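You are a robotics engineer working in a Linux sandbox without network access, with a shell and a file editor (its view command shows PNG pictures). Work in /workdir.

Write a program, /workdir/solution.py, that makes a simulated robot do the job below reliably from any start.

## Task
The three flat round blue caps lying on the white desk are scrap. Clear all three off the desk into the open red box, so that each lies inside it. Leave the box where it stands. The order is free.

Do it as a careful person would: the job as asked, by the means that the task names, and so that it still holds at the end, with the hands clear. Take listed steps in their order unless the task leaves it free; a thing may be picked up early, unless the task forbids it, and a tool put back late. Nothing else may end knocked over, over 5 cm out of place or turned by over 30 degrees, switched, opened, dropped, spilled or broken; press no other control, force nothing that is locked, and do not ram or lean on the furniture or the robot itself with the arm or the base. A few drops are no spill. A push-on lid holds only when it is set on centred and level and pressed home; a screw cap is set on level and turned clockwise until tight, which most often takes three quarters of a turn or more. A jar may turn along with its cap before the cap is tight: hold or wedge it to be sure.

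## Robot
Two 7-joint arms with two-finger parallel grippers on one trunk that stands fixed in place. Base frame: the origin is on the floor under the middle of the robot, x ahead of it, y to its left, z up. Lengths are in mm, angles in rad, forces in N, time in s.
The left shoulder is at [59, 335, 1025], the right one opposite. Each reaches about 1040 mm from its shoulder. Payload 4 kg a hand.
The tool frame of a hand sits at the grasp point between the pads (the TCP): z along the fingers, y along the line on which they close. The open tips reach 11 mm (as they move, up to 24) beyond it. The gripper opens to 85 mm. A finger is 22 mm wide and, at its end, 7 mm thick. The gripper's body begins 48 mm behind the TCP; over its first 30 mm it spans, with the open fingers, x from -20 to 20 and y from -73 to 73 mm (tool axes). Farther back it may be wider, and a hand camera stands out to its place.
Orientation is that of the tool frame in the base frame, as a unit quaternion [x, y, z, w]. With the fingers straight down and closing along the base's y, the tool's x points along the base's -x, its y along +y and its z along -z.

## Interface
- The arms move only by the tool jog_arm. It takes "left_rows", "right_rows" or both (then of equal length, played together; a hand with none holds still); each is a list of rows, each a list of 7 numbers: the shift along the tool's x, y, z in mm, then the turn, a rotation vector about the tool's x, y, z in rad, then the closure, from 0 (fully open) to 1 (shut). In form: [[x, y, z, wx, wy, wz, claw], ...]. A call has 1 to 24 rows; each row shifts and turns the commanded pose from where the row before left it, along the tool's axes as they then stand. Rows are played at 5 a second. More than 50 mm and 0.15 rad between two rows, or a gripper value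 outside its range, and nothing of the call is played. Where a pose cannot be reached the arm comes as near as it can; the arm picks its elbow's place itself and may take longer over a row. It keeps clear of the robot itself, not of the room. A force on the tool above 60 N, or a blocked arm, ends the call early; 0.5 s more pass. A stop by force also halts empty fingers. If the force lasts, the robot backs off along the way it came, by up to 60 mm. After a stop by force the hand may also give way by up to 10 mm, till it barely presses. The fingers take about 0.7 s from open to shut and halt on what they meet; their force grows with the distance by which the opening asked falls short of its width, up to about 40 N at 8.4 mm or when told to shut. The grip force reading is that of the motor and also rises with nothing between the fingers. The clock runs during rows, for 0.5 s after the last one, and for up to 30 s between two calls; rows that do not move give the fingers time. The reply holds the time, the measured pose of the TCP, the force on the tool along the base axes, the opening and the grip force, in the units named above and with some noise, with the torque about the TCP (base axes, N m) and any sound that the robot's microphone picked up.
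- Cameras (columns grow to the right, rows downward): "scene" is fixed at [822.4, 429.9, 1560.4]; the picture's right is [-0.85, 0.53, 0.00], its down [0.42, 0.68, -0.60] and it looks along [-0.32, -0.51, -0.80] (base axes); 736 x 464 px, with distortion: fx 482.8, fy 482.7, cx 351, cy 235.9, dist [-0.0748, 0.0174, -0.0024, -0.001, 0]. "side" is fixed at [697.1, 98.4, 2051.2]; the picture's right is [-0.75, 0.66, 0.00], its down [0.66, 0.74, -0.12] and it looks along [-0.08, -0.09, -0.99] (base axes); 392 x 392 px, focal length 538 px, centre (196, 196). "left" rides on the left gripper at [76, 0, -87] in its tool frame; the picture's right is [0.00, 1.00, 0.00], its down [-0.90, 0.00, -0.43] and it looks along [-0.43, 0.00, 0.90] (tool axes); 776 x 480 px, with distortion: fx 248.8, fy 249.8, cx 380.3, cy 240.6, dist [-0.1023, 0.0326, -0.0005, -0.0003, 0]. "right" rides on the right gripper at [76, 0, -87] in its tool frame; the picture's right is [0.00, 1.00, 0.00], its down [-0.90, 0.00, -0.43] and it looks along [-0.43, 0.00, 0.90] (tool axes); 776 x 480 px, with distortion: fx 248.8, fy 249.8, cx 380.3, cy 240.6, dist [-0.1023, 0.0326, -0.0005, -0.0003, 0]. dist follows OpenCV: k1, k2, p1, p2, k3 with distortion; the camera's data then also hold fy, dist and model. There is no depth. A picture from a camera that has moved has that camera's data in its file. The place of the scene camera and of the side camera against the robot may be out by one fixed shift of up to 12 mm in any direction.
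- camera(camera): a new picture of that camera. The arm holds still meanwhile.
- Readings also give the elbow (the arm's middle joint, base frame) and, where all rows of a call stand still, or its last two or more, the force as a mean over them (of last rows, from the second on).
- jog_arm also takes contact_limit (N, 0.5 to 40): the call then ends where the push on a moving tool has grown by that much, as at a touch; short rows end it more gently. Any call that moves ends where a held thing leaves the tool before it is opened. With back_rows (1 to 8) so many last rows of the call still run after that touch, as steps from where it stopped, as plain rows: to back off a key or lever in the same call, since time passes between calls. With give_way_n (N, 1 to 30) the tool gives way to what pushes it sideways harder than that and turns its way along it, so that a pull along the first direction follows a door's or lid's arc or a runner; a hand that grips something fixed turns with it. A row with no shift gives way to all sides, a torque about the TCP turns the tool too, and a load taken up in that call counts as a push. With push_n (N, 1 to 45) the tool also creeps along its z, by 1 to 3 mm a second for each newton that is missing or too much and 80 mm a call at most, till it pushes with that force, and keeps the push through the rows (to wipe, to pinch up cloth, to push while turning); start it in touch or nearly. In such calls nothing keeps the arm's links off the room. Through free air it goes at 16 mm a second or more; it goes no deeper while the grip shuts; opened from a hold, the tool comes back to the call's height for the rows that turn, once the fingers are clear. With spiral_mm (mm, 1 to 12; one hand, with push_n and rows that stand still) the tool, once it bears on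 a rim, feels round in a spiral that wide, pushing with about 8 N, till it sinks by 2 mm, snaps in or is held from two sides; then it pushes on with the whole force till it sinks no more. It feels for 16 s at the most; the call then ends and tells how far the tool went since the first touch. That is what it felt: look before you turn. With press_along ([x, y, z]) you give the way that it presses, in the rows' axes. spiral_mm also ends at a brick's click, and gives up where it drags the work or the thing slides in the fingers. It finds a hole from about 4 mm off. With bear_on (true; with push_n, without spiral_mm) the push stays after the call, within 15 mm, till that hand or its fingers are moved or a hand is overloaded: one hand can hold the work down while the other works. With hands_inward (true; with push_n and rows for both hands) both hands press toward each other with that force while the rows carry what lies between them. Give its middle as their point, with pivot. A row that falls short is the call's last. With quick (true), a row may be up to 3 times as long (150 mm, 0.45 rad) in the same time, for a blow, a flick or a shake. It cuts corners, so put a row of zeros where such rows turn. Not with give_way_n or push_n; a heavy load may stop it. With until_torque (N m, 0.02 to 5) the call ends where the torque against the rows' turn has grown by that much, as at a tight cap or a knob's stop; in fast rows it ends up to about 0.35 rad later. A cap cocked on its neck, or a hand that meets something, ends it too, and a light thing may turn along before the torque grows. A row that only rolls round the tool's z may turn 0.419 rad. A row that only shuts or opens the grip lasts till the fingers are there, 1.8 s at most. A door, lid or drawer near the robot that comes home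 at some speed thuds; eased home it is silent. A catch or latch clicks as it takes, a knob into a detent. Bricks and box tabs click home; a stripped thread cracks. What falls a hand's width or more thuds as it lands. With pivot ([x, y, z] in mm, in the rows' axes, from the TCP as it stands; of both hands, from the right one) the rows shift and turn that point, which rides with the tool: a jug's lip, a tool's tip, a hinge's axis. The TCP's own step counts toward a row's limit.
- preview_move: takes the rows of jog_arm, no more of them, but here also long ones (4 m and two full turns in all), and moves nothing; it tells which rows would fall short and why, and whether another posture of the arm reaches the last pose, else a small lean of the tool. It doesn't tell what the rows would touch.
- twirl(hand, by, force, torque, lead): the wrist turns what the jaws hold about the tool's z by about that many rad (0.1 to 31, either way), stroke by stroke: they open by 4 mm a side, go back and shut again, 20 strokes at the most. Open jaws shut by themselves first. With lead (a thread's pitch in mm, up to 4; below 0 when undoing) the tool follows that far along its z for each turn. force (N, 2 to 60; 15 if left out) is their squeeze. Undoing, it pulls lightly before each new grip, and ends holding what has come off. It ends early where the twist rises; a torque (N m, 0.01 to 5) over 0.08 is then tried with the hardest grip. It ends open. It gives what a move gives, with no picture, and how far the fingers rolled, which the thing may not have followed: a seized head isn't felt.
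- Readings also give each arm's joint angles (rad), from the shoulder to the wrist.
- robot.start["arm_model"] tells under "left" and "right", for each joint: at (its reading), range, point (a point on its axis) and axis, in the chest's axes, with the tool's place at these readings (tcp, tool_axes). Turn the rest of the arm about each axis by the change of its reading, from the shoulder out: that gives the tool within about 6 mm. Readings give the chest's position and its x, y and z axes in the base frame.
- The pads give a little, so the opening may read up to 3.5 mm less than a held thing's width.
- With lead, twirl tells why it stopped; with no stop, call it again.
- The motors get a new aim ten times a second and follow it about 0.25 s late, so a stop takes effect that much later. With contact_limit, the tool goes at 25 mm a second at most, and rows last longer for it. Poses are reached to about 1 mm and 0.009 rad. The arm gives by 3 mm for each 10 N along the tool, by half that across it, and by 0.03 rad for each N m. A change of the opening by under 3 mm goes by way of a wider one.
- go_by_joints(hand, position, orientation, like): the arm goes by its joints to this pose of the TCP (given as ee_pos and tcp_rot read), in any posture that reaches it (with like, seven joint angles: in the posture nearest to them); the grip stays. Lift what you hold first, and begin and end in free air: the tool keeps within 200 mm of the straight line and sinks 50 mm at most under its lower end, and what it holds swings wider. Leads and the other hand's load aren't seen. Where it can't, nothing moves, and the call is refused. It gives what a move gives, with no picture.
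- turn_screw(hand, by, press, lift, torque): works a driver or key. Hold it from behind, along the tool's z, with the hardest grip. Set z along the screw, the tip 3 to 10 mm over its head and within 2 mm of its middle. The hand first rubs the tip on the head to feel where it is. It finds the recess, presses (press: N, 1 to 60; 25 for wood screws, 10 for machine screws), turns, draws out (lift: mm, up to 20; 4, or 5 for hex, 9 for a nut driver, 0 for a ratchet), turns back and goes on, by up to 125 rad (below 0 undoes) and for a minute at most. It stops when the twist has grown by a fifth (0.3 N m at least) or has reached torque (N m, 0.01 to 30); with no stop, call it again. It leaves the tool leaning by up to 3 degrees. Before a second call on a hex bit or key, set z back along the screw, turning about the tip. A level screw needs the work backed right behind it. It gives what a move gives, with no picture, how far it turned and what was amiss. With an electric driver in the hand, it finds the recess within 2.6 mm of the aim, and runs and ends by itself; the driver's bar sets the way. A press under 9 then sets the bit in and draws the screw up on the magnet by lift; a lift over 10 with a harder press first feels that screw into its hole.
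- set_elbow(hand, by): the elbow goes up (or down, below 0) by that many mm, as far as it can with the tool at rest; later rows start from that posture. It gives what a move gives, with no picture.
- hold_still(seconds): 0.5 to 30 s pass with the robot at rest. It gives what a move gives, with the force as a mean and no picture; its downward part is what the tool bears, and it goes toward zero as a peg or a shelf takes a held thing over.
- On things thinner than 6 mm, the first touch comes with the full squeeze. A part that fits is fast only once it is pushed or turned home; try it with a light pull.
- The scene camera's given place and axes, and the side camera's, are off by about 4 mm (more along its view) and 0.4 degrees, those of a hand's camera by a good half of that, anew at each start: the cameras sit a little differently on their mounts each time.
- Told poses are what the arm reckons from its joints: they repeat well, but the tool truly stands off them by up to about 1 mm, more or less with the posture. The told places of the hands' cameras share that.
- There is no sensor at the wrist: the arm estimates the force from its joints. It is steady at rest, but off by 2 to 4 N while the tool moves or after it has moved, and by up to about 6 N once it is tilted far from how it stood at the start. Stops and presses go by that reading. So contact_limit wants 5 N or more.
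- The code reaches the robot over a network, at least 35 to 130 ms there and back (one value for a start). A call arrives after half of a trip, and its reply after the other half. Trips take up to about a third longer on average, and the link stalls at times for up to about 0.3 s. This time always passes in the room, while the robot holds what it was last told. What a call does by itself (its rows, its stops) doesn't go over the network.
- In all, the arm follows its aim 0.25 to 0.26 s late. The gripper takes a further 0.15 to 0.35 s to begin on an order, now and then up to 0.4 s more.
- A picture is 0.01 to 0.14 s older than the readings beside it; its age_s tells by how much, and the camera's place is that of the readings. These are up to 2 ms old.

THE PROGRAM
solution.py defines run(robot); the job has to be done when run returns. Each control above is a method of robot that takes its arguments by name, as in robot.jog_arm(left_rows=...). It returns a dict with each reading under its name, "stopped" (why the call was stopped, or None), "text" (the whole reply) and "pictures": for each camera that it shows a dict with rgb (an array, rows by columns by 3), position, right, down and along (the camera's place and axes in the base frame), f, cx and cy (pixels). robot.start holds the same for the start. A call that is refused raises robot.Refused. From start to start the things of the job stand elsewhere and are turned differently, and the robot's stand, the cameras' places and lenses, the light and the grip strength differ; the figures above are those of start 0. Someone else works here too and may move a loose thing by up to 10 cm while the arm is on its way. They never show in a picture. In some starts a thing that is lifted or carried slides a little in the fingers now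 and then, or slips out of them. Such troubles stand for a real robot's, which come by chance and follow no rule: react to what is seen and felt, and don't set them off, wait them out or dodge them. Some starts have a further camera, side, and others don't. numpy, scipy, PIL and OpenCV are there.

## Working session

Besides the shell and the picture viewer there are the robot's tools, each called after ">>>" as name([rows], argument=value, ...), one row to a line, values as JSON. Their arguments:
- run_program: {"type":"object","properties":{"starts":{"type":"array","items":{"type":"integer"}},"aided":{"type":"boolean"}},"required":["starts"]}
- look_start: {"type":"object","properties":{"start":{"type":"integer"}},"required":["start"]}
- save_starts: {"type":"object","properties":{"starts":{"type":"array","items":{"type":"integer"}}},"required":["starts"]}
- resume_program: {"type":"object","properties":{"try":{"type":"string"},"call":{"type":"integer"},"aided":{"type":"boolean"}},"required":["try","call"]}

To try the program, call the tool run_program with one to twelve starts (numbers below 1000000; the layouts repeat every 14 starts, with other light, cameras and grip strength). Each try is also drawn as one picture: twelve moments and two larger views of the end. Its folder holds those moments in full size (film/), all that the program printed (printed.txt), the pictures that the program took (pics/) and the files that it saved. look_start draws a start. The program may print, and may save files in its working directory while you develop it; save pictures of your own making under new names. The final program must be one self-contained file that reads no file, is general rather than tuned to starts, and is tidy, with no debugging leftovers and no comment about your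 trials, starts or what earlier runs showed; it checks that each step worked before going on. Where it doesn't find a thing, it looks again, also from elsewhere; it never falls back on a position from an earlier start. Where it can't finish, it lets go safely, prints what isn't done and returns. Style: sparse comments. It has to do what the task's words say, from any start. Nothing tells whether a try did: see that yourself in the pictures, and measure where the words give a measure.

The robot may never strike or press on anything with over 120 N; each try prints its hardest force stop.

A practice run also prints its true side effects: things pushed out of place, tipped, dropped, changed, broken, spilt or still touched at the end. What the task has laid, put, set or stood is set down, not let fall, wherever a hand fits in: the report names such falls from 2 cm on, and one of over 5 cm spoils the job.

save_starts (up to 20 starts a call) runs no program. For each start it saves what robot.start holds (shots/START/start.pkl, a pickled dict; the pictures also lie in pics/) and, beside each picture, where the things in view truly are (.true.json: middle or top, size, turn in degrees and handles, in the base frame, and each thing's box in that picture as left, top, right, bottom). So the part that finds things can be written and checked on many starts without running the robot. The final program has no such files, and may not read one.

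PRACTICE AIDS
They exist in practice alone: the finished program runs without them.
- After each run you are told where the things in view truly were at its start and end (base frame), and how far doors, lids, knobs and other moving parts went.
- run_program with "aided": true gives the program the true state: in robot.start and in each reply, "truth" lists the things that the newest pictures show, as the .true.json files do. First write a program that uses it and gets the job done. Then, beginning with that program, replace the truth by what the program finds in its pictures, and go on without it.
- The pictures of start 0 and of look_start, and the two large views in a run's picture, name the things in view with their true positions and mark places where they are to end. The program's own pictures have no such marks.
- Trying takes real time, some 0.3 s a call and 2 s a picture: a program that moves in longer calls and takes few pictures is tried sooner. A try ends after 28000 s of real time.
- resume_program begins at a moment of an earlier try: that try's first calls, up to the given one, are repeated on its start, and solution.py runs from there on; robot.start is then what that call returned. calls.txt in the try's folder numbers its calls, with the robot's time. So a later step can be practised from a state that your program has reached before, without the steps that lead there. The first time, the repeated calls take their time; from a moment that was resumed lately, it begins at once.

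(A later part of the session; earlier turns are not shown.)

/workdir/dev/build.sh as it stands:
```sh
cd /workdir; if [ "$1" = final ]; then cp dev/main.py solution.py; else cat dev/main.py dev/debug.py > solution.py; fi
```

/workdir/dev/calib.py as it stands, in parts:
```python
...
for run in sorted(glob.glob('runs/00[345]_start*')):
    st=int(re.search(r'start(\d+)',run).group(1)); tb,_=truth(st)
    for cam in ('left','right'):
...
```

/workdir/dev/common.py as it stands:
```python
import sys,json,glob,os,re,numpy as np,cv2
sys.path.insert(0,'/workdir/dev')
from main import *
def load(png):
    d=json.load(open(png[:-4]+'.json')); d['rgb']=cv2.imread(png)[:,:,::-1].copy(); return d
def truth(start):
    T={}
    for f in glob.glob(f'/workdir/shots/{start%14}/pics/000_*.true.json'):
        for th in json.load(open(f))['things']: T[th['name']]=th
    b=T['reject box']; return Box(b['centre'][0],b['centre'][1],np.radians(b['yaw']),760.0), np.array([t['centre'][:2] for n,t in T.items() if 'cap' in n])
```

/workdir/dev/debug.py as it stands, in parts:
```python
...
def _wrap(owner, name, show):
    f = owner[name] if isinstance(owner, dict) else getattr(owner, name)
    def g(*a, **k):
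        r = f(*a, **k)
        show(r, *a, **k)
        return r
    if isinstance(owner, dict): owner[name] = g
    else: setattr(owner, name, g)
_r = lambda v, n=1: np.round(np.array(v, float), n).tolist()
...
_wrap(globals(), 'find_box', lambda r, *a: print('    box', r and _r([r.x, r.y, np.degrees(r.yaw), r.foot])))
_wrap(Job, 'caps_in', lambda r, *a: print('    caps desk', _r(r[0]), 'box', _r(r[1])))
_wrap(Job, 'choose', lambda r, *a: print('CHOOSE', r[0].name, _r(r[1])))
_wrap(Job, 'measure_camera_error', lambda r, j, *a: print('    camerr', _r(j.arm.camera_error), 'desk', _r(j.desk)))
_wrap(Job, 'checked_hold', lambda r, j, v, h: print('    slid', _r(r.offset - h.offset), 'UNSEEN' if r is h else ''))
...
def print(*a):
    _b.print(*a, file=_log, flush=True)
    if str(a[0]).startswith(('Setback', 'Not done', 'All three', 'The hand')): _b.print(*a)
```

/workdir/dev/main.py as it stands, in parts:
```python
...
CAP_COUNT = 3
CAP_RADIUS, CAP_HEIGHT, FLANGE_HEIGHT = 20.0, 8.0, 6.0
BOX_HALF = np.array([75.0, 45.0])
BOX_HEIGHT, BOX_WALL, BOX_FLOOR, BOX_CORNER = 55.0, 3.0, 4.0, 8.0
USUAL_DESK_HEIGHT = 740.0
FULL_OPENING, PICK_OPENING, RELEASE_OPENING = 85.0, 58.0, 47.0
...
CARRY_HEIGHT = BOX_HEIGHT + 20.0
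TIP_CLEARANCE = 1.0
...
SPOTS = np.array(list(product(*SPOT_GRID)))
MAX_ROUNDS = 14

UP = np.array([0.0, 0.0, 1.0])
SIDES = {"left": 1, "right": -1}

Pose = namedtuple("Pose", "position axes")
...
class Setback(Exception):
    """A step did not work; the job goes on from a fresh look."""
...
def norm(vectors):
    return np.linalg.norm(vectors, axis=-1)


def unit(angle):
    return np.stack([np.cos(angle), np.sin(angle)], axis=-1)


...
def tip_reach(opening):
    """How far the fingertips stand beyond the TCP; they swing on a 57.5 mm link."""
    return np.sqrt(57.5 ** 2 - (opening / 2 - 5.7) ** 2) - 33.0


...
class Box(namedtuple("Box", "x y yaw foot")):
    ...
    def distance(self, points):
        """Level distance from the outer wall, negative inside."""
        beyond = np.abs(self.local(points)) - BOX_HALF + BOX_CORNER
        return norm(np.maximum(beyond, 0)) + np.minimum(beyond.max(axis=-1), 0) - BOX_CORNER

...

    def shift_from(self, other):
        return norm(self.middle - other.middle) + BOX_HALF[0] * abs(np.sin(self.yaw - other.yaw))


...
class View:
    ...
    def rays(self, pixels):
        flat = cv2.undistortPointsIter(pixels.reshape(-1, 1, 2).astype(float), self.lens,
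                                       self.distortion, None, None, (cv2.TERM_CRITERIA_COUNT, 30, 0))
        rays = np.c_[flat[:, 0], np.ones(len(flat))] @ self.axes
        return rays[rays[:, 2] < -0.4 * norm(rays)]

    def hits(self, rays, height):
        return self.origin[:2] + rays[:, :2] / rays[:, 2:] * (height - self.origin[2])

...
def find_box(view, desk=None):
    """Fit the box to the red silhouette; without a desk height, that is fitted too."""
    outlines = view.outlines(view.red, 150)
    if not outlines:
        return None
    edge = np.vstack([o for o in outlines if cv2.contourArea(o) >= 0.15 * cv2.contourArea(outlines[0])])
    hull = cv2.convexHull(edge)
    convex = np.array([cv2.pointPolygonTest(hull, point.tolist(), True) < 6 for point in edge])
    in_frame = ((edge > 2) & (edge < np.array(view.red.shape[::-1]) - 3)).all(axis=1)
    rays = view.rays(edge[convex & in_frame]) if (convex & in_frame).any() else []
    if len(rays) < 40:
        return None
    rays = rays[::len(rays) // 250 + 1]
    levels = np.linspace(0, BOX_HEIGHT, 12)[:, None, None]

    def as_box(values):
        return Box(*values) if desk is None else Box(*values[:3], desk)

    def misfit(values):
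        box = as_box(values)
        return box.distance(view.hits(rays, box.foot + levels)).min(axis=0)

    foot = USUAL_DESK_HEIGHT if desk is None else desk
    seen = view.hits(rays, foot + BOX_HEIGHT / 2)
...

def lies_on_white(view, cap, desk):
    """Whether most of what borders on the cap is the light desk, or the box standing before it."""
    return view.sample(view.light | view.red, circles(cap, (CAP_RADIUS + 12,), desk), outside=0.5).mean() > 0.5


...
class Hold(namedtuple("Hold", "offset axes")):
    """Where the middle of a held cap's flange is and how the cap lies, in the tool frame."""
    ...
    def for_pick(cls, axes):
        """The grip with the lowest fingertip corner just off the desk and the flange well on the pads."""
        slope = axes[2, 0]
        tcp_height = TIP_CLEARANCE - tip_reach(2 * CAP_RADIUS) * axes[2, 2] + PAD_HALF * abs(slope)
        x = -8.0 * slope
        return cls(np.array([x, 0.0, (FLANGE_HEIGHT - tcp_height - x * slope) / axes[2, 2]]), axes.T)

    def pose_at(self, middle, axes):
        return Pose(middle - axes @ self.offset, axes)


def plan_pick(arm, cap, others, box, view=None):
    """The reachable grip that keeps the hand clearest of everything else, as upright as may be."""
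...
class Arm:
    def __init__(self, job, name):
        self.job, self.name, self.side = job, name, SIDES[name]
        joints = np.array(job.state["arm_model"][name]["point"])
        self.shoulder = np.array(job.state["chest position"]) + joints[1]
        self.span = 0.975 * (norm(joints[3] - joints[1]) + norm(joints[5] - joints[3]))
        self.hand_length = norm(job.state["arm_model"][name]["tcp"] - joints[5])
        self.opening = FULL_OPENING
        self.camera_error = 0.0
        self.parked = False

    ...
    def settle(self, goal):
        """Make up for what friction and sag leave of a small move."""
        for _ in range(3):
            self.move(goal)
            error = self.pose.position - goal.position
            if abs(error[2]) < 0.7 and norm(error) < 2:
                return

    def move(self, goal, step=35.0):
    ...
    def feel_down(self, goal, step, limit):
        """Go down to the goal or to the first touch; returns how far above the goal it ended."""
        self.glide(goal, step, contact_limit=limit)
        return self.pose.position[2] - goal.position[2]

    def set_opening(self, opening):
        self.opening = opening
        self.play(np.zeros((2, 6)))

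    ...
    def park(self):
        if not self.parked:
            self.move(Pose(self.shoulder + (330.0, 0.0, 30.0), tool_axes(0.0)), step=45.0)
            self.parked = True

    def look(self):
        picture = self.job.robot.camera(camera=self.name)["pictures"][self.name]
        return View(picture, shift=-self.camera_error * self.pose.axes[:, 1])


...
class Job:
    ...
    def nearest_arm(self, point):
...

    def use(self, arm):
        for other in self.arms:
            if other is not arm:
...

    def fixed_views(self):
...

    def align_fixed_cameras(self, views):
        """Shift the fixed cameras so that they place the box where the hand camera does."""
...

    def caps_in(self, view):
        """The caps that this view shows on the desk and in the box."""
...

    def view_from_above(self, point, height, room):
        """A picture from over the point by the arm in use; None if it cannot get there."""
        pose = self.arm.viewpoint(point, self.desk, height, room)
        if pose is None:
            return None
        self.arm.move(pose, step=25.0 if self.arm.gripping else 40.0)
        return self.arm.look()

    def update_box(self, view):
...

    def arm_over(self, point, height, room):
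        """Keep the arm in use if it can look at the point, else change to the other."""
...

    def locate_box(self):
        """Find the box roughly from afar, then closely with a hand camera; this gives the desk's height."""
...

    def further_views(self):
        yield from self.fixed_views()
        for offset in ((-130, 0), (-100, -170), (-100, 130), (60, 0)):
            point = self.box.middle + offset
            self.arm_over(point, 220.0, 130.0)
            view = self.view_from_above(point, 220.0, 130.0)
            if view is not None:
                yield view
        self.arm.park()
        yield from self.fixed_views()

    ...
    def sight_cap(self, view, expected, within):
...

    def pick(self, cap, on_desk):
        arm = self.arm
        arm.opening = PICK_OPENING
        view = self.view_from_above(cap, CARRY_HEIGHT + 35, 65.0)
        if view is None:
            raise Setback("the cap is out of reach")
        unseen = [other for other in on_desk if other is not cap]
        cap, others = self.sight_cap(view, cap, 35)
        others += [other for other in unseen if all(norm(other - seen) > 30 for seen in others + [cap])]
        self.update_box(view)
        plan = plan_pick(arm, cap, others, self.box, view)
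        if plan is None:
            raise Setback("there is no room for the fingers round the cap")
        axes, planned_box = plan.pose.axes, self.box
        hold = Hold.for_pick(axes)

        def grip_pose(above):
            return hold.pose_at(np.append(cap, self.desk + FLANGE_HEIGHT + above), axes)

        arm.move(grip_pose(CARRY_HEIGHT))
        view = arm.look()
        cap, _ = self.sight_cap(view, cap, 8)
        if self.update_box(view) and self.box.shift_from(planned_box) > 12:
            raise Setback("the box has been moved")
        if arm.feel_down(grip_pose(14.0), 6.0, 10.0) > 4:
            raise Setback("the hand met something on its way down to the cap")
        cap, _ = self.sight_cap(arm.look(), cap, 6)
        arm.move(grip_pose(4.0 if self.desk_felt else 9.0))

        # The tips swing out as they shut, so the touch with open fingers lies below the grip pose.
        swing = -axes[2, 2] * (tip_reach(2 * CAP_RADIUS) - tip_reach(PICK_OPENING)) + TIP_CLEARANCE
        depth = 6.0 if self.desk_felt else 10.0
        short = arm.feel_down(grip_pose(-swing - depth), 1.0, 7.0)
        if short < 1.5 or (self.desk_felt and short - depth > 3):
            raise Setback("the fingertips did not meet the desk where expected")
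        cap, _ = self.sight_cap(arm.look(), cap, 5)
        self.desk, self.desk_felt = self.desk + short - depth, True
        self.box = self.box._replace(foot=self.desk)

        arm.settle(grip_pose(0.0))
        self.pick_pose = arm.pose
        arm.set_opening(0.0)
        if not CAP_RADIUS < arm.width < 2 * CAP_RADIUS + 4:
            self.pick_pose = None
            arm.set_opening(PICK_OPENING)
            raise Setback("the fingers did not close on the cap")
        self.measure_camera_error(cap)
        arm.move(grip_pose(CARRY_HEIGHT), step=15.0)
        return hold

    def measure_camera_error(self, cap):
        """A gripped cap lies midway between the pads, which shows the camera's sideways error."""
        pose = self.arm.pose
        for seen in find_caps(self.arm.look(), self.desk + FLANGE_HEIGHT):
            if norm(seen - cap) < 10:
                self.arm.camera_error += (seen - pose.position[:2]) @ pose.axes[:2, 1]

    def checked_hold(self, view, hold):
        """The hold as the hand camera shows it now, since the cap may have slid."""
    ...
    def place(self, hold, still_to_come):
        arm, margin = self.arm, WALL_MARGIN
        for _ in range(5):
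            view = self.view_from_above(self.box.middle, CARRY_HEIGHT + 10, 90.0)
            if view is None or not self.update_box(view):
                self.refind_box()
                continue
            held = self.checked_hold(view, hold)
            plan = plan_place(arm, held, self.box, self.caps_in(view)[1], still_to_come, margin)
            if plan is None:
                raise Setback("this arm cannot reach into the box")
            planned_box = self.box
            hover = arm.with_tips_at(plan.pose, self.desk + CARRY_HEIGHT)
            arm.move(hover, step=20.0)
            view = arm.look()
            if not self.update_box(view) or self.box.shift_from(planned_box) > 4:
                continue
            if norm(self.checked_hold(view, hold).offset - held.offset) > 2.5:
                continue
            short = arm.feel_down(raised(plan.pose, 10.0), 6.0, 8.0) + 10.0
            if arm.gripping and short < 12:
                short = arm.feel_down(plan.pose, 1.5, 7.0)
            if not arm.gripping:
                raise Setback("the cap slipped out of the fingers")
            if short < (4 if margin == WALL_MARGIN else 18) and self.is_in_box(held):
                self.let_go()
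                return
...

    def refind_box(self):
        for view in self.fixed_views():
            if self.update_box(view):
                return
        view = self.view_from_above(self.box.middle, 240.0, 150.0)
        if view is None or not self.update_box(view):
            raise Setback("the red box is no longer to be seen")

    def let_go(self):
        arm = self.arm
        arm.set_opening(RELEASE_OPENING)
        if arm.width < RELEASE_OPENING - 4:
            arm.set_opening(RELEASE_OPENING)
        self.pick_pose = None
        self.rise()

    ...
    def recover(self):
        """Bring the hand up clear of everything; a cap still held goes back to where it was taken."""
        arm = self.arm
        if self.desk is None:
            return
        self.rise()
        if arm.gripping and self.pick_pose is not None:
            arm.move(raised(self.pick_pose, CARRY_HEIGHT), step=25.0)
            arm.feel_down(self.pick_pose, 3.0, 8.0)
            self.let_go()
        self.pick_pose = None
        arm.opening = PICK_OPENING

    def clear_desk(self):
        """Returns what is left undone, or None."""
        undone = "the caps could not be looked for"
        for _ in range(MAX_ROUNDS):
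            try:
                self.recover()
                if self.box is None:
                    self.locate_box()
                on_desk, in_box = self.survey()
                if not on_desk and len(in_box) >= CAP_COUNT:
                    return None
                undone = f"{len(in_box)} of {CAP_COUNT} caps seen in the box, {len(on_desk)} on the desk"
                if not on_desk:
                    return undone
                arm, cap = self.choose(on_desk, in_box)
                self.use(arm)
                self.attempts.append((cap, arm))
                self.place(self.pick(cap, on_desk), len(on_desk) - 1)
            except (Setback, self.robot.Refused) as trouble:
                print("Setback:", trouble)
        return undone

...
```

```bash
cd /workdir && cp dev/main.py dev/main_v1.py && python3 - <<'E'
s=open('dev/main.py').read()
def rep(a,b,n=1):
    global s
    assert s.count(a)==n,(a,s.count(a))
    s=s.replace(a,b)
def between(a,b,new):
    global s
    i=s.index(a); j=s.index(b,i); s=s[:i]+new+s[j:]

rep('''    def shift_from(self, other):
        return norm(self.middle - other.middle) + BOX_HALF[0] * abs(np.sin(self.yaw - other.yaw))
''','''    def ray_distance(self, view, rays):
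        """How near these rays pass the box, negative where they meet it."""
        levels = self.foot + np.linspace(0, BOX_HEIGHT, 12)
        return self.distance(view.hits(rays, levels[:, None, None])).min(axis=0)
''')
rep('''    levels = np.linspace(0, BOX_HEIGHT, 12)[:, None, None]

''','''
''')
rep('''        box = as_box(values)
        return box.distance(view.hits(rays, box.foot + levels)).min(axis=0)
''','''        return as_box(values).ray_distance(view, rays)
''')
rep('''def lies_on_white(''','''def box_has_moved(view, box):
    """Whether the picture shows red well beside the box, or the desk well within it."""
    red, light = [box.ray_distance(view, view.rays(6 * np.argwhere(mask[::6, ::6])[:, ::-1]))
                  for mask in (view.red, view.light)]
    return ((red > 10) & (red < 110)).sum() + (light < -10).sum() > 40 + 0.08 * len(red)


def lies_on_white(''')
rep('''        flat = cv2.undistortPointsIter(''','''        if len(pixels) == 0:
            return np.zeros((0, 3))
        flat = cv2.undistortPointsIter(''')
rep('''    rays = view.rays(edge[convex & in_frame]) if (convex & in_frame).any() else []
''','''    rays = view.rays(edge[convex & in_frame])
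''')
rep("        self.camera_error = 0.0\n","        self.camera_offset = np.zeros(3)\n")
rep("View(picture, shift=-self.camera_error * self.pose.axes[:, 1])","View(picture, shift=self.pose.axes @ self.camera_offset)")
rep("self.arm.camera_error += (seen","self.arm.camera_offset[1] -= (seen")

between("    def view_from_above(","    def further_views(",'''    def view_from_above(self, point, desk, height, room):
        """A picture from over the point, by the other arm if a free hand cannot get there; else None."""
        if not self.arm.gripping and self.arm.viewpoint(point, desk, height, room) is None:
            self.use(self.nearest_arm(point))
        pose = self.arm.viewpoint(point, desk, height, room)
        if pose is None:
            return None
        self.arm.move(pose, step=25.0 if self.arm.gripping else 40.0)
        return self.arm.look()

    def box_guesses(self):
        """Where to look for the box: where it stood, where the fixed cameras show it, then from high up."""
        if self.box is not None:
            yield self.box
        for view in self.fixed_views():
            box = find_box(view, self.desk)
            if box is not None:
                yield box
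        for y in (0, 200, -200):
            yield Box(self.arm.shoulder[0] + 600, y, 0.0, (self.desk or USUAL_DESK_HEIGHT) + 120)

    def look_into_box(self, height, room):
        """Find the box with a hand camera from straight above; returns that picture."""
        for guess in self.box_guesses():
            for _ in range(3):
                view = self.view_from_above(guess.middle, guess.foot, height, room)
                box = view and find_box(view)
                if not box or (self.desk_felt and abs(box.foot - self.desk) > 25):
                    break
                if norm(box.middle - guess.middle) < 30 and abs(box.foot - guess.foot) < 40:
                    self.adopt_box(box, view)
                    return view
                guess = box
        raise Setback("the red box was not found")

    def adopt_box(self, box, view):
        """Once the desk has been felt, the box's size in the picture shows the camera's error along its view."""
        if not self.desk_felt:
            self.desk = box.foot
        error = view.axes[2] * (self.desk - box.foot) / view.axes[2, 2]
        view.origin += error
        self.arm.camera_offset += error @ self.arm.pose.axes
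        self.box = Box(*(box.middle + error[:2]), box.yaw, self.desk)

    def take_bearings(self):
        """With the arms out of the way, find the box from afar, then closely."""
        for arm in self.arms:
            arm.park()
        views = list(self.fixed_views())
        self.box = next(filter(None, map(find_box, views)), None)
        if self.box is not None:
            self.use(self.nearest_arm(self.box.middle))
        self.look_into_box(*SURVEY_VIEW)
        self.align_fixed_cameras(views)

    def survey(self):
        """Look into the box and over the desk, from more places until all caps are accounted for."""
        on_desk, in_box = self.caps_in(self.look_into_box(*SURVEY_VIEW))
        for view in self.further_views():
            seen = self.caps_in(view)[0]
            on_desk += [cap for cap in seen if all(norm(cap - known) > 30 for known in on_desk)]
            if len(on_desk) + len(in_box) >= CAP_COUNT:
                break
        return on_desk, in_box

''')
rep('''            point = self.box.middle + offset
            self.arm_over(point, 220.0, 130.0)
            view = self.view_from_above(point, 220.0, 130.0)
''','''            view = self.view_from_above(self.box.middle + offset, self.desk, *WIDE_VIEW)
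''')
rep('''MAX_ROUNDS = 14
''','''MAX_ROUNDS = 14

# For each kind of look: the fingertips' height over the desk, and how much is to show past the fingers.
CAP_VIEW, BOX_VIEW, SURVEY_VIEW, WIDE_VIEW = (110.0, 65.0), (85.0, 90.0), (150.0, 110.0), (220.0, 130.0)
''')
between("    def pick(self","    def measure_camera_error(",'''    def pick(self, cap, on_desk):
        arm = self.arm
        arm.opening = PICK_OPENING
        viewpoint = arm.viewpoint(cap, self.desk, *CAP_VIEW)
        if viewpoint is None:
            raise Setback("the cap is out of reach")
        arm.move(viewpoint)
        view = arm.look()
        unseen = [other for other in on_desk if other is not cap]
        cap, others = self.sight_cap(view, cap, 35)
        others += [other for other in unseen if all(norm(other - seen) > 30 for seen in others + [cap])]
        plan = plan_pick(arm, cap, others, self.box, view)
        if plan is None:
            raise Setback("there is no room for the fingers round the cap")
        axes = plan.pose.axes
        hold = Hold.for_pick(axes)

        def grip_pose(above):
            return hold.pose_at(np.append(cap, self.desk + FLANGE_HEIGHT + above), axes)

        arm.move(grip_pose(CARRY_HEIGHT))
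        view = arm.look()
        cap, _ = self.sight_cap(view, cap, 12)
        if box_has_moved(view, self.box):
            raise Setback("the box has been moved")
        if arm.feel_down(grip_pose(16.0), 6.0, 10.0) > 4:
            raise Setback("the hand met something on its way down to the cap")
        cap, _ = self.sight_cap(arm.look(), cap, 8)
        leeway = 5.0 if self.desk_felt else 18.0
        arm.move(grip_pose(leeway - 1))

        # The tips swing out as they shut, so the touch with open fingers lies below the grip pose.
        swing = -axes[2, 2] * (tip_reach(2 * CAP_RADIUS) - tip_reach(PICK_OPENING)) + TIP_CLEARANCE
        higher = arm.feel_down(grip_pose(-swing - leeway - 2), 1.0, 7.0) - leeway - 2
        self.desk_felt = False
        if abs(higher) > leeway - 1:
            raise Setback("the fingertips did not meet the desk where expected")
        self.desk += higher
        self.box = self.box._replace(foot=self.desk)
        cap, _ = self.sight_cap(arm.look(), cap, 5 + abs(higher))

        arm.settle(grip_pose(0.0))
        arm.set_opening(0.0)
        if not CAP_RADIUS < arm.width < 2 * CAP_RADIUS + 4:
            arm.set_opening(PICK_OPENING)
            raise Setback("the fingers did not close on the cap")
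        self.pick_pose, self.desk_felt = arm.pose, True
        self.measure_camera_error(cap)
        arm.move(grip_pose(CARRY_HEIGHT), step=15.0)
        return hold

''')
rep('''            view = self.view_from_above(self.box.middle, CARRY_HEIGHT + 10, 90.0)
            if view is None or not self.update_box(view):
                self.refind_box()
                continue
''','''            view = self.look_into_box(*BOX_VIEW)
''')
rep('''            planned_box = self.box
            hover''','''            hover''')
rep('''            if not self.update_box(view) or self.box.shift_from(planned_box) > 4:
                continue
            if norm(self.checked_hold(view, hold).offset - held.offset) > 2.5:
''','''            if box_has_moved(view, self.box) or norm(self.checked_hold(view, hold).offset - held.offset) > 2.5:
''')
between("    def refind_box(","    def let_go(","")
rep('''                if self.box is None:
                    self.locate_box()
''','''                if self.desk is None:
                    self.take_bearings()
''')
open('dev/main.py','w').write(s)
d=open('dev/debug.py').read()
d=d.replace("_r(j.arm.camera_error)","_r(j.arm.camera_offset)")
d=d.replace("_wrap(Job, 'caps_in'","_wrap(Job, 'adopt_box', lambda r, j, *a: print('    adopt', _r([j.box.x, j.box.y, np.degrees(j.box.yaw), j.desk]), 'cam', _r(j.arm.camera_offset)))\n_wrap(globals(), 'box_has_moved', lambda r, *a: r and print('    BOX MOVED'))\n_wrap(Job, 'caps_in'")
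open('dev/debug.py','w').write(d)
E
cat > dev/t5.py <<'E'
from common import *
from multiprocessing import Pool
def stat(view,box):
    red, light = [box.ray_distance(view, view.rays(6 * np.argwhere(mask[::6, ::6])[:, ::-1])) for mask in (view.red, view.light)]
    return (((red > 10) & (red < 110)).sum() + (light < -10).sum()) / (40 + 0.08 * len(red))
def job(f):
    st=int(re.search(r'start(\d+)',f).group(1)); tb,_=truth(st)
    v=View(load(f)); b=find_box(v)
    e=None if b is None else np.round([b.x-tb.x,b.y-tb.y,(np.degrees(b.yaw-tb.yaw)+90)%180-90,b.foot-760],1).tolist()
    mv=[stat(v,tb._replace(x=tb.x+d[0],y=tb.y+d[1])) for d in 30*unit(np.arange(4)*np.pi/2)]
    return f[5:].replace('/pics/',' ')[:-4],round(v.origin[2]),round(norm(v.origin[:2]-tb.middle)),e,round(stat(v,tb),2),round(min(mv),2)
fs=[f for pat in sys.argv[1:] for f in sorted(glob.glob(f'runs/{pat}/pics/*.png')) if ('left' in f or 'right' in f) and '000_' not in f]
with Pool(4) as p: R=p.map(job,fs)
import pickle; pickle.dump(R,open('/tmp/R.pkl','wb'))
E
nproc; time python3 dev/t5.py '00[45]_start*'; python3 - <<'E'
import pickle
R=pickle.load(open('/tmp/R.pkl','rb')); print(len(R))
for r in R:
    if r[1]>935 and r[2]<45: print(*r)
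print('worst static'); 
for r in sorted(R,key=lambda r:-r[4])[:15]: print(*r)
E
```

```text
2
422
004_start0 010_left 1020 15 [1.4, -1.7, -0.1, 0.5] 0.0 1.44
004_start0 013_left 1023 2 [1.6, -1.5, -0.2, 1.0] 0.0 1.51
004_start0 033_left 956 1 [1.1, -1.6, -0.1, 1.2] 0.0 1.85
004_start0 043_left 1026 1 [1.7, -1.2, -0.1, 1.2] 0.0 1.57
004_start0 064_left 955 0 [1.4, -1.7, -0.1, 1.0] 0.0 1.94
004_start0 074_left 1024 1 [1.8, -1.6, -0.1, 1.5] 0.0 1.59
004_start0 094_left 955 4 [1.2, -1.5, -0.1, 1.2] 0.0 2.07
004_start0 096_left 980 37 None 0.61 1.62
004_start0 104_left 1025 2 [1.6, -1.7, -0.1, 0.6] 0.0 1.65
004_start1 010_left 997 12 [-1.5, 0.3, -0.3, -3.8] 0.0 1.75
004_start1 013_left 1014 1 [-1.4, 0.1, -0.3, -3.8] 0.0 1.71
004_start1 035_right 955 8 [2.8, 1.0, -0.3, 2.1] 0.0 1.76
004_start1 045_right 1019 3 [3.5, 1.1, -0.4, 1.8] 0.0 1.65
004_start1 057_right 1019 7 [3.7, 1.4, -0.4, 1.8] 0.0 1.62
004_start1 077_right 955 4 [3.4, 0.9, -0.3, 2.1] 0.0 1.88
004_start1 087_right 1019 3 [3.5, 1.3, -0.4, 1.5] 0.0 1.7
004_start1 107_right 954 6 [3.2, 1.2, -0.3, 2.3] 0.01 1.99
004_start1 116_right 1019 4 [3.5, 1.1, -0.3, 1.4] 0.0 1.84
005_start2 010_right 1016 11 [1.5, 0.4, -0.5, -3.0] 0.12 1.68
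005_start2 012_right 1018 1 [2.0, -0.5, -0.5, -2.8] 0.09 1.69
005_start2 031_right 954 2 [1.6, -0.4, -0.4, -2.9] 0.29 1.99
005_start2 042_right 1020 2 [2.0, -0.9, -0.6, -3.3] 0.09 1.72
005_start2 063_left 955 4 [-1.5, 1.0, -0.1, -2.6] 0.0 1.88
005_start2 074_left 1020 2 [-0.7, 1.5, -0.0, -2.3] 0.0 1.74
005_start2 095_right 956 1 [2.3, -0.9, -0.5, -2.3] 0.32 2.2
005_start2 106_right 1020 3 [2.6, -0.5, -0.5, -3.0] 0.1 1.93
005_start3 010_right 1012 12 [2.0, 0.6, -0.1, -1.5] 0.01 1.61
005_start3 012_right 1019 2 [2.7, 0.5, -0.3, -0.6] 0.27 1.76
005_start3 024_right 1020 4 [3.7, 0.9, -0.3, 0.9] 0.27 1.65
005_start3 030_right 946 41 [2.3, 0.2, -0.2, -0.5] 0.0 1.35
005_start3 043_right 955 2 [2.1, 0.1, -0.2, -0.8] 0.0 1.8
005_start3 054_right 1020 3 [2.5, 0.7, -0.3, -0.5] 0.27 1.74
005_start3 073_right 954 4 [2.9, 0.2, -0.1, 0.6] 0.0 1.89
005_start3 084_right 1021 3 [2.6, 0.5, -0.2, -0.5] 0.28 1.85
005_start3 103_right 955 3 [2.1, -0.0, -0.1, -0.4] 0.0 1.99
005_start3 107_right 956 2 [2.3, 0.1, -0.1, -0.7] 0.0 1.98
005_start3 112_right 955 2 [2.4, 0.1, -0.1, -0.3] 0.0 2.02
005_start3 117_right 955 2 [2.2, 0.2, -0.1, -0.5] 0.0 2.03
005_start3 121_right 955 3 [2.2, -0.0, -0.1, -0.5] 0.0 2.0
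005_start3 132_right 1021 2 [3.2, -0.6, -0.3, 0.1] 0.31 1.95
005_start3 151_left 964 11 [-1.1, -0.8, -0.1, -2.4] 0.0 2.04
005_start3 161_left 1033 20 [-0.7, -1.8, 0.0, -2.5] 0.0 1.5
005_start4 010_right 1016 12 [-0.6, -1.7, 0.1, -4.3] 0.0 1.04
005_start4 013_right 1017 3 [-1.0, -1.7, 0.1, -4.3] 0.0 1.14
005_start4 034_left 953 6 [-3.6, -0.9, -0.2, -4.5] 0.0 0.72
005_start4 039_left 955 1 [-3.5, -1.3, -0.3, -4.1] 0.0 0.83
005_start4 050_left 1018 2 [-5.2, -0.3, -0.1, -5.6] 0.0 0.97
005_start4 071_right 956 4 [-1.4, -1.7, 0.1, -4.7] 0.0 0.73
005_start4 076_right 956 4 [-1.3, -2.0, 0.1, -4.8] 0.0 0.79
005_start4 081_right 956 4 [-1.2, -1.8, 0.2, -4.4] 0.0 0.83
005_start4 086_right 955 4 [-1.5, -1.7, 0.2, -4.3] 0.0 0.78
005_start4 091_right 956 5 [-1.5, -1.6, 0.2, -4.9] 0.0 0.77
005_start4 102_right 1020 4 [-1.1, -1.5, 0.0, -4.3] 0.0 1.2
005_start4 107_right 946 40 [-0.8, -1.9, 0.1, -4.0] 0.01 1.18
005_start4 120_right 955 3 [-1.6, -1.4, 0.2, -4.3] 0.0 0.73
005_start4 124_right 956 5 [-1.3, -1.6, -0.0, -4.7] 0.0 0.83
005_start4 129_right 956 4 [-2.3, -0.9, 0.3, -4.8] 0.0 0.77
005_start4 134_right 955 5 [-1.9, -1.8, 0.2, -5.2] 0.0 0.8
005_start4 137_right 954 3 [-1.2, -1.7, 0.1, -4.3] 0.0 0.83
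005_start4 147_right 1020 5 [-1.2, -2.0, 0.1, -4.2] 0.0 1.27
005_start4 164_right 957 4 [-1.2, -2.0, 0.0, -4.4] 0.0 0.76
005_start4 169_right 956 8 [-1.0, -1.4, 0.2, -4.0] 0.0 0.6
005_start4 173_right 955 7 [-2.2, -1.0, 0.3, -4.5] 0.0 0.55
005_start4 178_right 956 7 [-1.2, -1.3, 0.2, -4.3] 0.0 0.64
005_start4 182_right 956 7 [-1.3, -1.7, 0.1, -4.5] 0.0 0.64
005_start4 193_right 1020 7 [-0.6, -1.5, 0.1, -4.6] 0.0 1.28
005_start4 211_left 954 1 [-3.4, -1.5, -0.3, -4.2] 0.0 0.94
005_start4 216_left 954 2 [-4.0, -1.6, -0.3, -4.3] 0.0 0.82
005_start4 220_left 954 2 [-4.0, -1.6, -0.3, -3.9] 0.0 0.88
005_start4 224_left 954 2 [-4.0, -1.7, -0.3, -3.8] 0.0 0.84
005_start4 229_left 954 2 [-3.4, -1.4, -0.3, -4.2] 0.0 0.84
005_start4 239_left 1018 2 [-3.9, -1.3, -0.2, -4.4] 0.0 1.1
005_start4 257_left 955 5 [-3.8, -1.5, -0.3, -4.2] 0.0 0.82
005_start4 261_left 955 3 [-3.7, -1.6, -0.3, -3.9] 0.0 0.85
005_start4 265_left 954 3 [-3.5, -0.5, -0.2, -4.4] 0.0 0.92
005_start4 270_left 955 3 [-4.1, -1.4, -0.3, -4.1] 0.0 0.83
005_start4 274_left 954 1 [-3.6, -1.3, -0.3, -4.2] 0.0 0.89
005_start4 284_left 1019 2 [-4.0, -1.4, -0.1, -4.4] 0.0 1.1
005_start4 304_right 956 4 [-1.7, -1.9, 0.2, -5.1] 0.0 0.73
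005_start4 308_right 956 6 [-1.8, -1.5, 0.2, -4.7] 0.0 0.6
005_start4 312_right 955 7 [-1.5, -1.4, 0.1, -5.1] 0.0 0.56
005_start4 317_right 956 7 [-1.8, -1.4, 0.1, -4.6] 0.0 0.57
005_start4 321_right 956 7 [-1.6, -1.8, 0.2, -4.7] 0.0 0.62
005_start4 331_right 1020 7 [-2.1, -0.7, 0.2, -5.2] 0.0 1.14
005_start4 352_left 953 2 [-3.5, -1.1, -0.3, -4.3] 0.0 0.84
005_start4 356_left 953 3 [-3.9, -1.4, -0.3, -4.2] 0.0 0.83
005_start4 365_left 1018 3 [-3.9, -1.4, -0.3, -4.2] 0.0 1.17
005_start5 010_right 1008 9 [0.9, 2.2, -0.6, -1.1] 0.3 1.83
005_start5 012_right 1019 2 [0.8, 2.2, -0.6, -1.1] 0.23 1.59
005_start5 033_left 955 4 [1.4, -1.7, -0.4, -1.1] 0.0 1.63
005_start5 044_left 1019 1 [1.6, -1.4, -0.3, -1.0] 0.0 1.6
005_start5 064_right 955 2 [0.9, 2.5, -0.6, -0.6] 0.36 2.21
005_start5 075_right 1022 2 [0.9, 2.2, -0.6, -1.4] 0.26 1.72
005_start5 086_right 1020 3 [1.1, 1.8, -0.6, -1.3] 0.26 1.74
005_start5 104_right 956 2 [0.9, 2.4, -0.6, -1.0] 0.41 2.35
005_start5 115_right 1020 1 [1.0, 2.1, -0.6, -1.3] 0.27 1.85
005_start6 010_left 1027 8 [-1.6, -0.8, -0.1, -9.8] 0.0 1.54
005_start6 013_left 1013 3 [-2.0, -0.9, -0.2, -9.5] 0.0 1.65
005_start6 032_left 956 3 [-2.4, -0.6, -0.2, -8.7] 0.0 2.06
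005_start6 035_left 953 6 [-2.2, -0.8, -0.2, -8.9] 0.0 2.14
005_start6 038_left 956 6 [-2.3, -0.7, -0.2, -9.0] 0.0 2.16
005_start6 041_left 953 6 [-2.3, -1.0, -0.1, -8.7] 0.0 2.1
005_start6 044_left 955 6 [-2.6, -0.8, -0.2, -8.9] 0.0 2.13
005_start6 054_left 1026 6 [-1.7, -0.9, -0.2, -9.5] 0.0 1.48
005_start6 059_left 1026 3 [-2.0, -0.8, -0.2, -9.6] 0.0 1.58
005_start6 060_left 1026 3 [-1.9, -0.9, -0.2, -9.6] 0.0 1.58
005_start6 075_right 1024 24 [1.7, -2.1, -0.1, 0.8] 0.06 1.54
005_start6 081_left 1026 4 [-2.1, -0.9, -0.1, -9.6] 0.0 1.6
005_start6 082_left 1026 4 [-2.1, -0.8, -0.2, -9.7] 0.0 1.61
005_start6 096_left 1015 3 [-2.2, -0.7, -0.2, -9.7] 0.0 1.68
005_start6 111_right 1024 23 [1.6, -1.7, -0.0, 0.3] 0.04 1.58
005_start6 117_left 1024 2 [-1.9, -1.0, -0.2, -9.5] 0.0 1.57
005_start6 118_left 1024 2 [-2.0, -0.9, -0.2, -9.4] 0.0 1.62
005_start6 131_left 1014 2 [-1.9, -0.8, -0.1, -9.5] 0.0 1.7
005_start6 144_left 1012 4 [-2.1, -0.3, -0.1, -9.8] 0.0 1.7
005_start6 157_left 1013 3 [-2.2, -0.9, -0.1, -9.4] 0.0 1.71
005_start6 171_right 1026 25 [1.6, -2.0, 0.0, 1.1] 0.07 1.53
005_start6 176_left 1025 1 [-1.9, -0.9, -0.2, -9.5] 0.0 1.58
005_start6 177_left 1026 1 [-1.8, -1.0, -0.2, -9.6] 0.0 1.58
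005_start6 192_right 1025 24 [1.6, -1.7, 0.0, 1.0] 0.04 1.54
005_start6 198_left 1025 2 [-1.7, -0.9, -0.2, -9.3] 0.0 1.6
005_start6 199_left 1025 2 [-2.1, -0.8, -0.2, -9.7] 0.0 1.61
005_start6 213_right 1024 24 [1.7, -1.8, -0.1, 0.7] 0.03 1.53
005_start6 219_left 1025 2 [-2.0, -0.9, -0.2, -9.7] 0.0 1.61
005_start6 220_left 1025 2 [-2.1, -0.7, -0.2, -9.7] 0.0 1.63
005_start6 232_left 1013 2 [-1.9, -0.6, -0.2, -9.4] 0.0 1.7
005_start6 245_left 1014 3 [-1.7, -0.8, -0.2, -9.3] 0.0 1.67
005_start6 257_left 1014 1 [-2.3, -0.7, -0.1, -9.5] 0.0 1.69
005_start7 010_left 1009 13 [-3.0, 0.6, -0.1, -3.3] 0.0 1.45
005_start7 012_left 1017 5 [-3.2, 0.7, -0.1, -3.7] 0.0 1.42
005_start7 031_left 954 5 [-3.3, 0.3, -0.1, -3.4] 0.0 1.57
005_start7 042_left 1019 5 [-3.3, 0.2, -0.1, -3.5] 0.0 1.5
005_start7 062_left 956 3 [-3.2, -0.1, -0.1, -3.1] 0.0 1.98
005_start7 067_left 956 3 [-3.4, 0.2, -0.1, -3.2] 0.0 1.97
005_start7 071_left 954 3 [-3.3, 0.2, -0.1, -3.5] 0.0 1.97
005_start7 074_left 955 3 [-3.3, 0.3, -0.1, -3.5] 0.0 1.97
005_start7 079_left 956 2 [-3.4, 0.0, -0.1, -3.6] 0.0 2.0
005_start7 089_left 1020 3 [-3.3, 0.5, -0.1, -3.6] 0.0 1.44
005_start7 108_left 952 5 [-3.2, 0.1, -0.1, -3.5] 0.0 1.62
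005_start7 118_left 1019 3 [-3.4, 0.5, -0.1, -3.6] 0.0 1.52
005_start7 137_left 954 2 [-3.6, 0.3, -0.1, -3.4] 0.0 2.08
005_start7 142_left 953 4 [-3.3, 0.2, -0.1, -3.3] 0.0 2.06
005_start7 146_left 955 2 [-3.2, -0.0, -0.1, -3.4] 0.0 2.13
005_start7 150_left 955 3 [-3.1, 0.3, -0.1, -3.1] 0.0 2.05
005_start7 155_left 954 2 [-3.3, 0.2, -0.1, -3.4] 0.0 2.04
005_start7 165_left 1019 3 [-3.5, 0.5, -0.1, -3.8] 0.0 1.53
005_start7 170_left 944 44 [-2.3, 2.2, -0.0, -3.1] 0.0 0.75
005_start7 184_left 953 3 [-3.3, 0.3, -0.2, -3.3] 0.0 2.09
005_start7 194_left 1019 3 [-3.5, 0.2, -0.1, -3.8] 0.0 1.92
worst static
005_start6 203_right 970 229 None 0.85 1.29
005_start3 075_right 964 78 None 0.77 2.31
005_start6 101_right 971 230 None 0.76 1.26
005_start5 035_left 962 66 [1.2, -0.7, -0.2, -1.3] 0.69 2.38
005_start2 034_right 959 73 [2.3, -0.6, -0.2, -2.8] 0.63 2.18
005_start2 047_left 977 229 None 0.63 1.08
004_start0 096_left 980 37 None 0.61 1.62
005_start3 153_left 973 54 None 0.56 2.34
005_start3 124_right 972 56 None 0.47 2.21
005_start3 157_left 903 55 None 0.46 3.06
004_start0 066_left 959 48 None 0.44 2.23
005_start3 105_right 973 56 None 0.44 2.16
005_start3 114_right 971 58 None 0.44 2.23
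005_start3 119_right 971 58 None 0.44 2.18
005_start2 069_left 891 51 [-2.3, 0.1, 0.2, -2.7] 0.43 2.48
real	1m5.650s
user	2m2.068s
sys	0m3.301s
```

```bash
cd /workdir && cat > dev/ov.py <<'E'
from common import *
ims=[]
for f in sys.argv[1:]:
    p=load(f); v=View(p); im=p['rgb'][:,:,::-1].copy(); m=im.copy(); m[v.red]=(0,255,255); m[v.dark]=(0,90,0); m[v.blue]=(255,0,255)
    ims.append(np.hstack([im,m]))
cv2.imwrite('/workdir/dev/a.png',cv2.resize(np.vstack(ims),None,fx=0.7,fy=0.7,interpolation=cv2.INTER_AREA))
E
python3 dev/ov.py runs/005_start4/pics/173_right.png runs/005_start3/pics/075_right.png runs/005_start6/pics/203_right.png
```

```text
(no output)
```

View /workdir/dev/a.png

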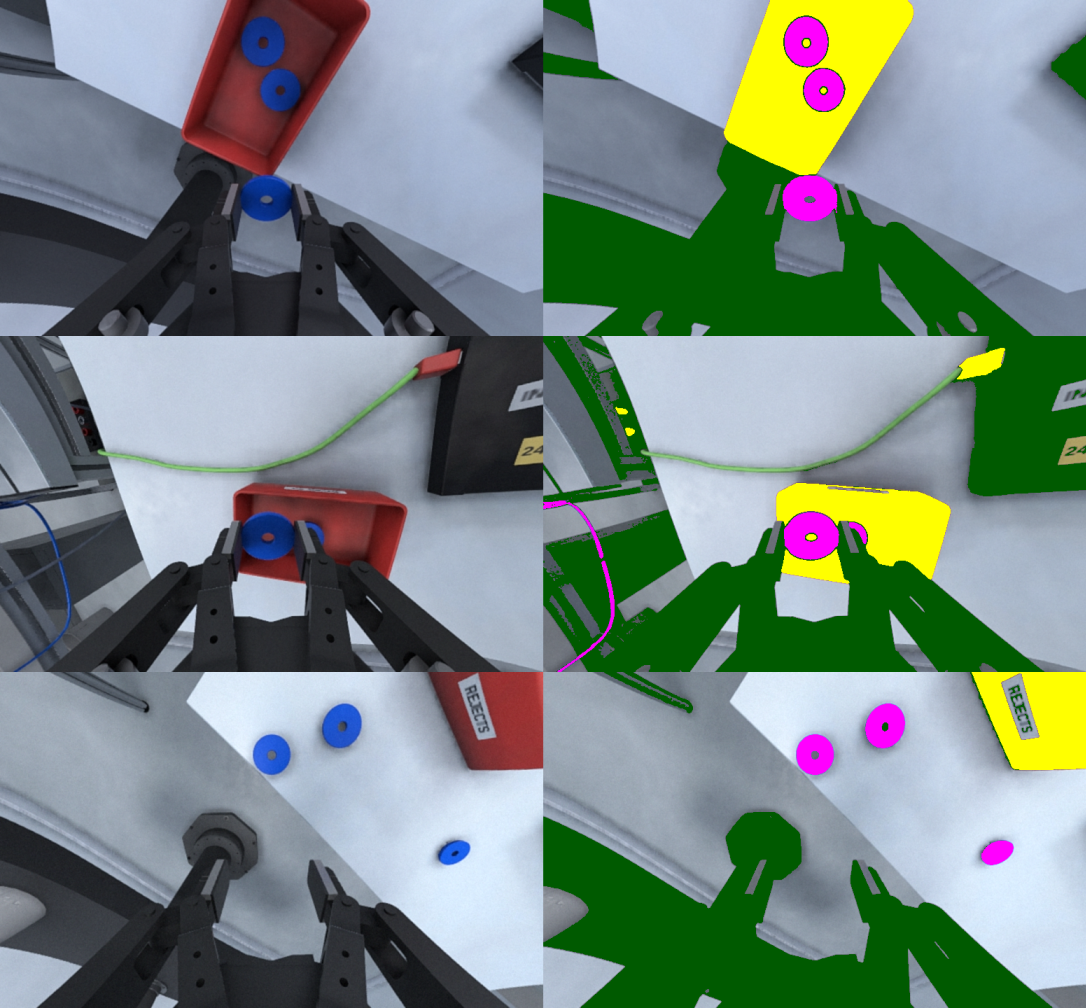

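```bash
cd /workdir && sed -i 's/> 40 + 0.08 \* len(red)/> 100 + 0.05 * len(red)/' dev/main.py && sed -i 's/(40 + 0.08 \* len(red))/(100 + 0.05 * len(red))/; s/in 30\*unit/in 50*unit/; s/b=find_box(v)/b=None/' dev/t5.py && python3 dev/t5.py '00[45]_start*'; python3 - <<'E'
import pickle,numpy as np
R=pickle.load(open('/tmp/R.pkl','rb'))
print(np.percentile([r[4] for r in R],[50,90,99,100]), np.percentile([r[5] for r in R if r[2]<90],[0,5,20,50]))
E
sh dev/build.sh; python3 -c "import ast;ast.parse(open('/workdir/solution.py').read())"
```

```text
[0.     0.18   0.4358 0.53  ] [1.09  1.55  1.894 2.42 ]
```

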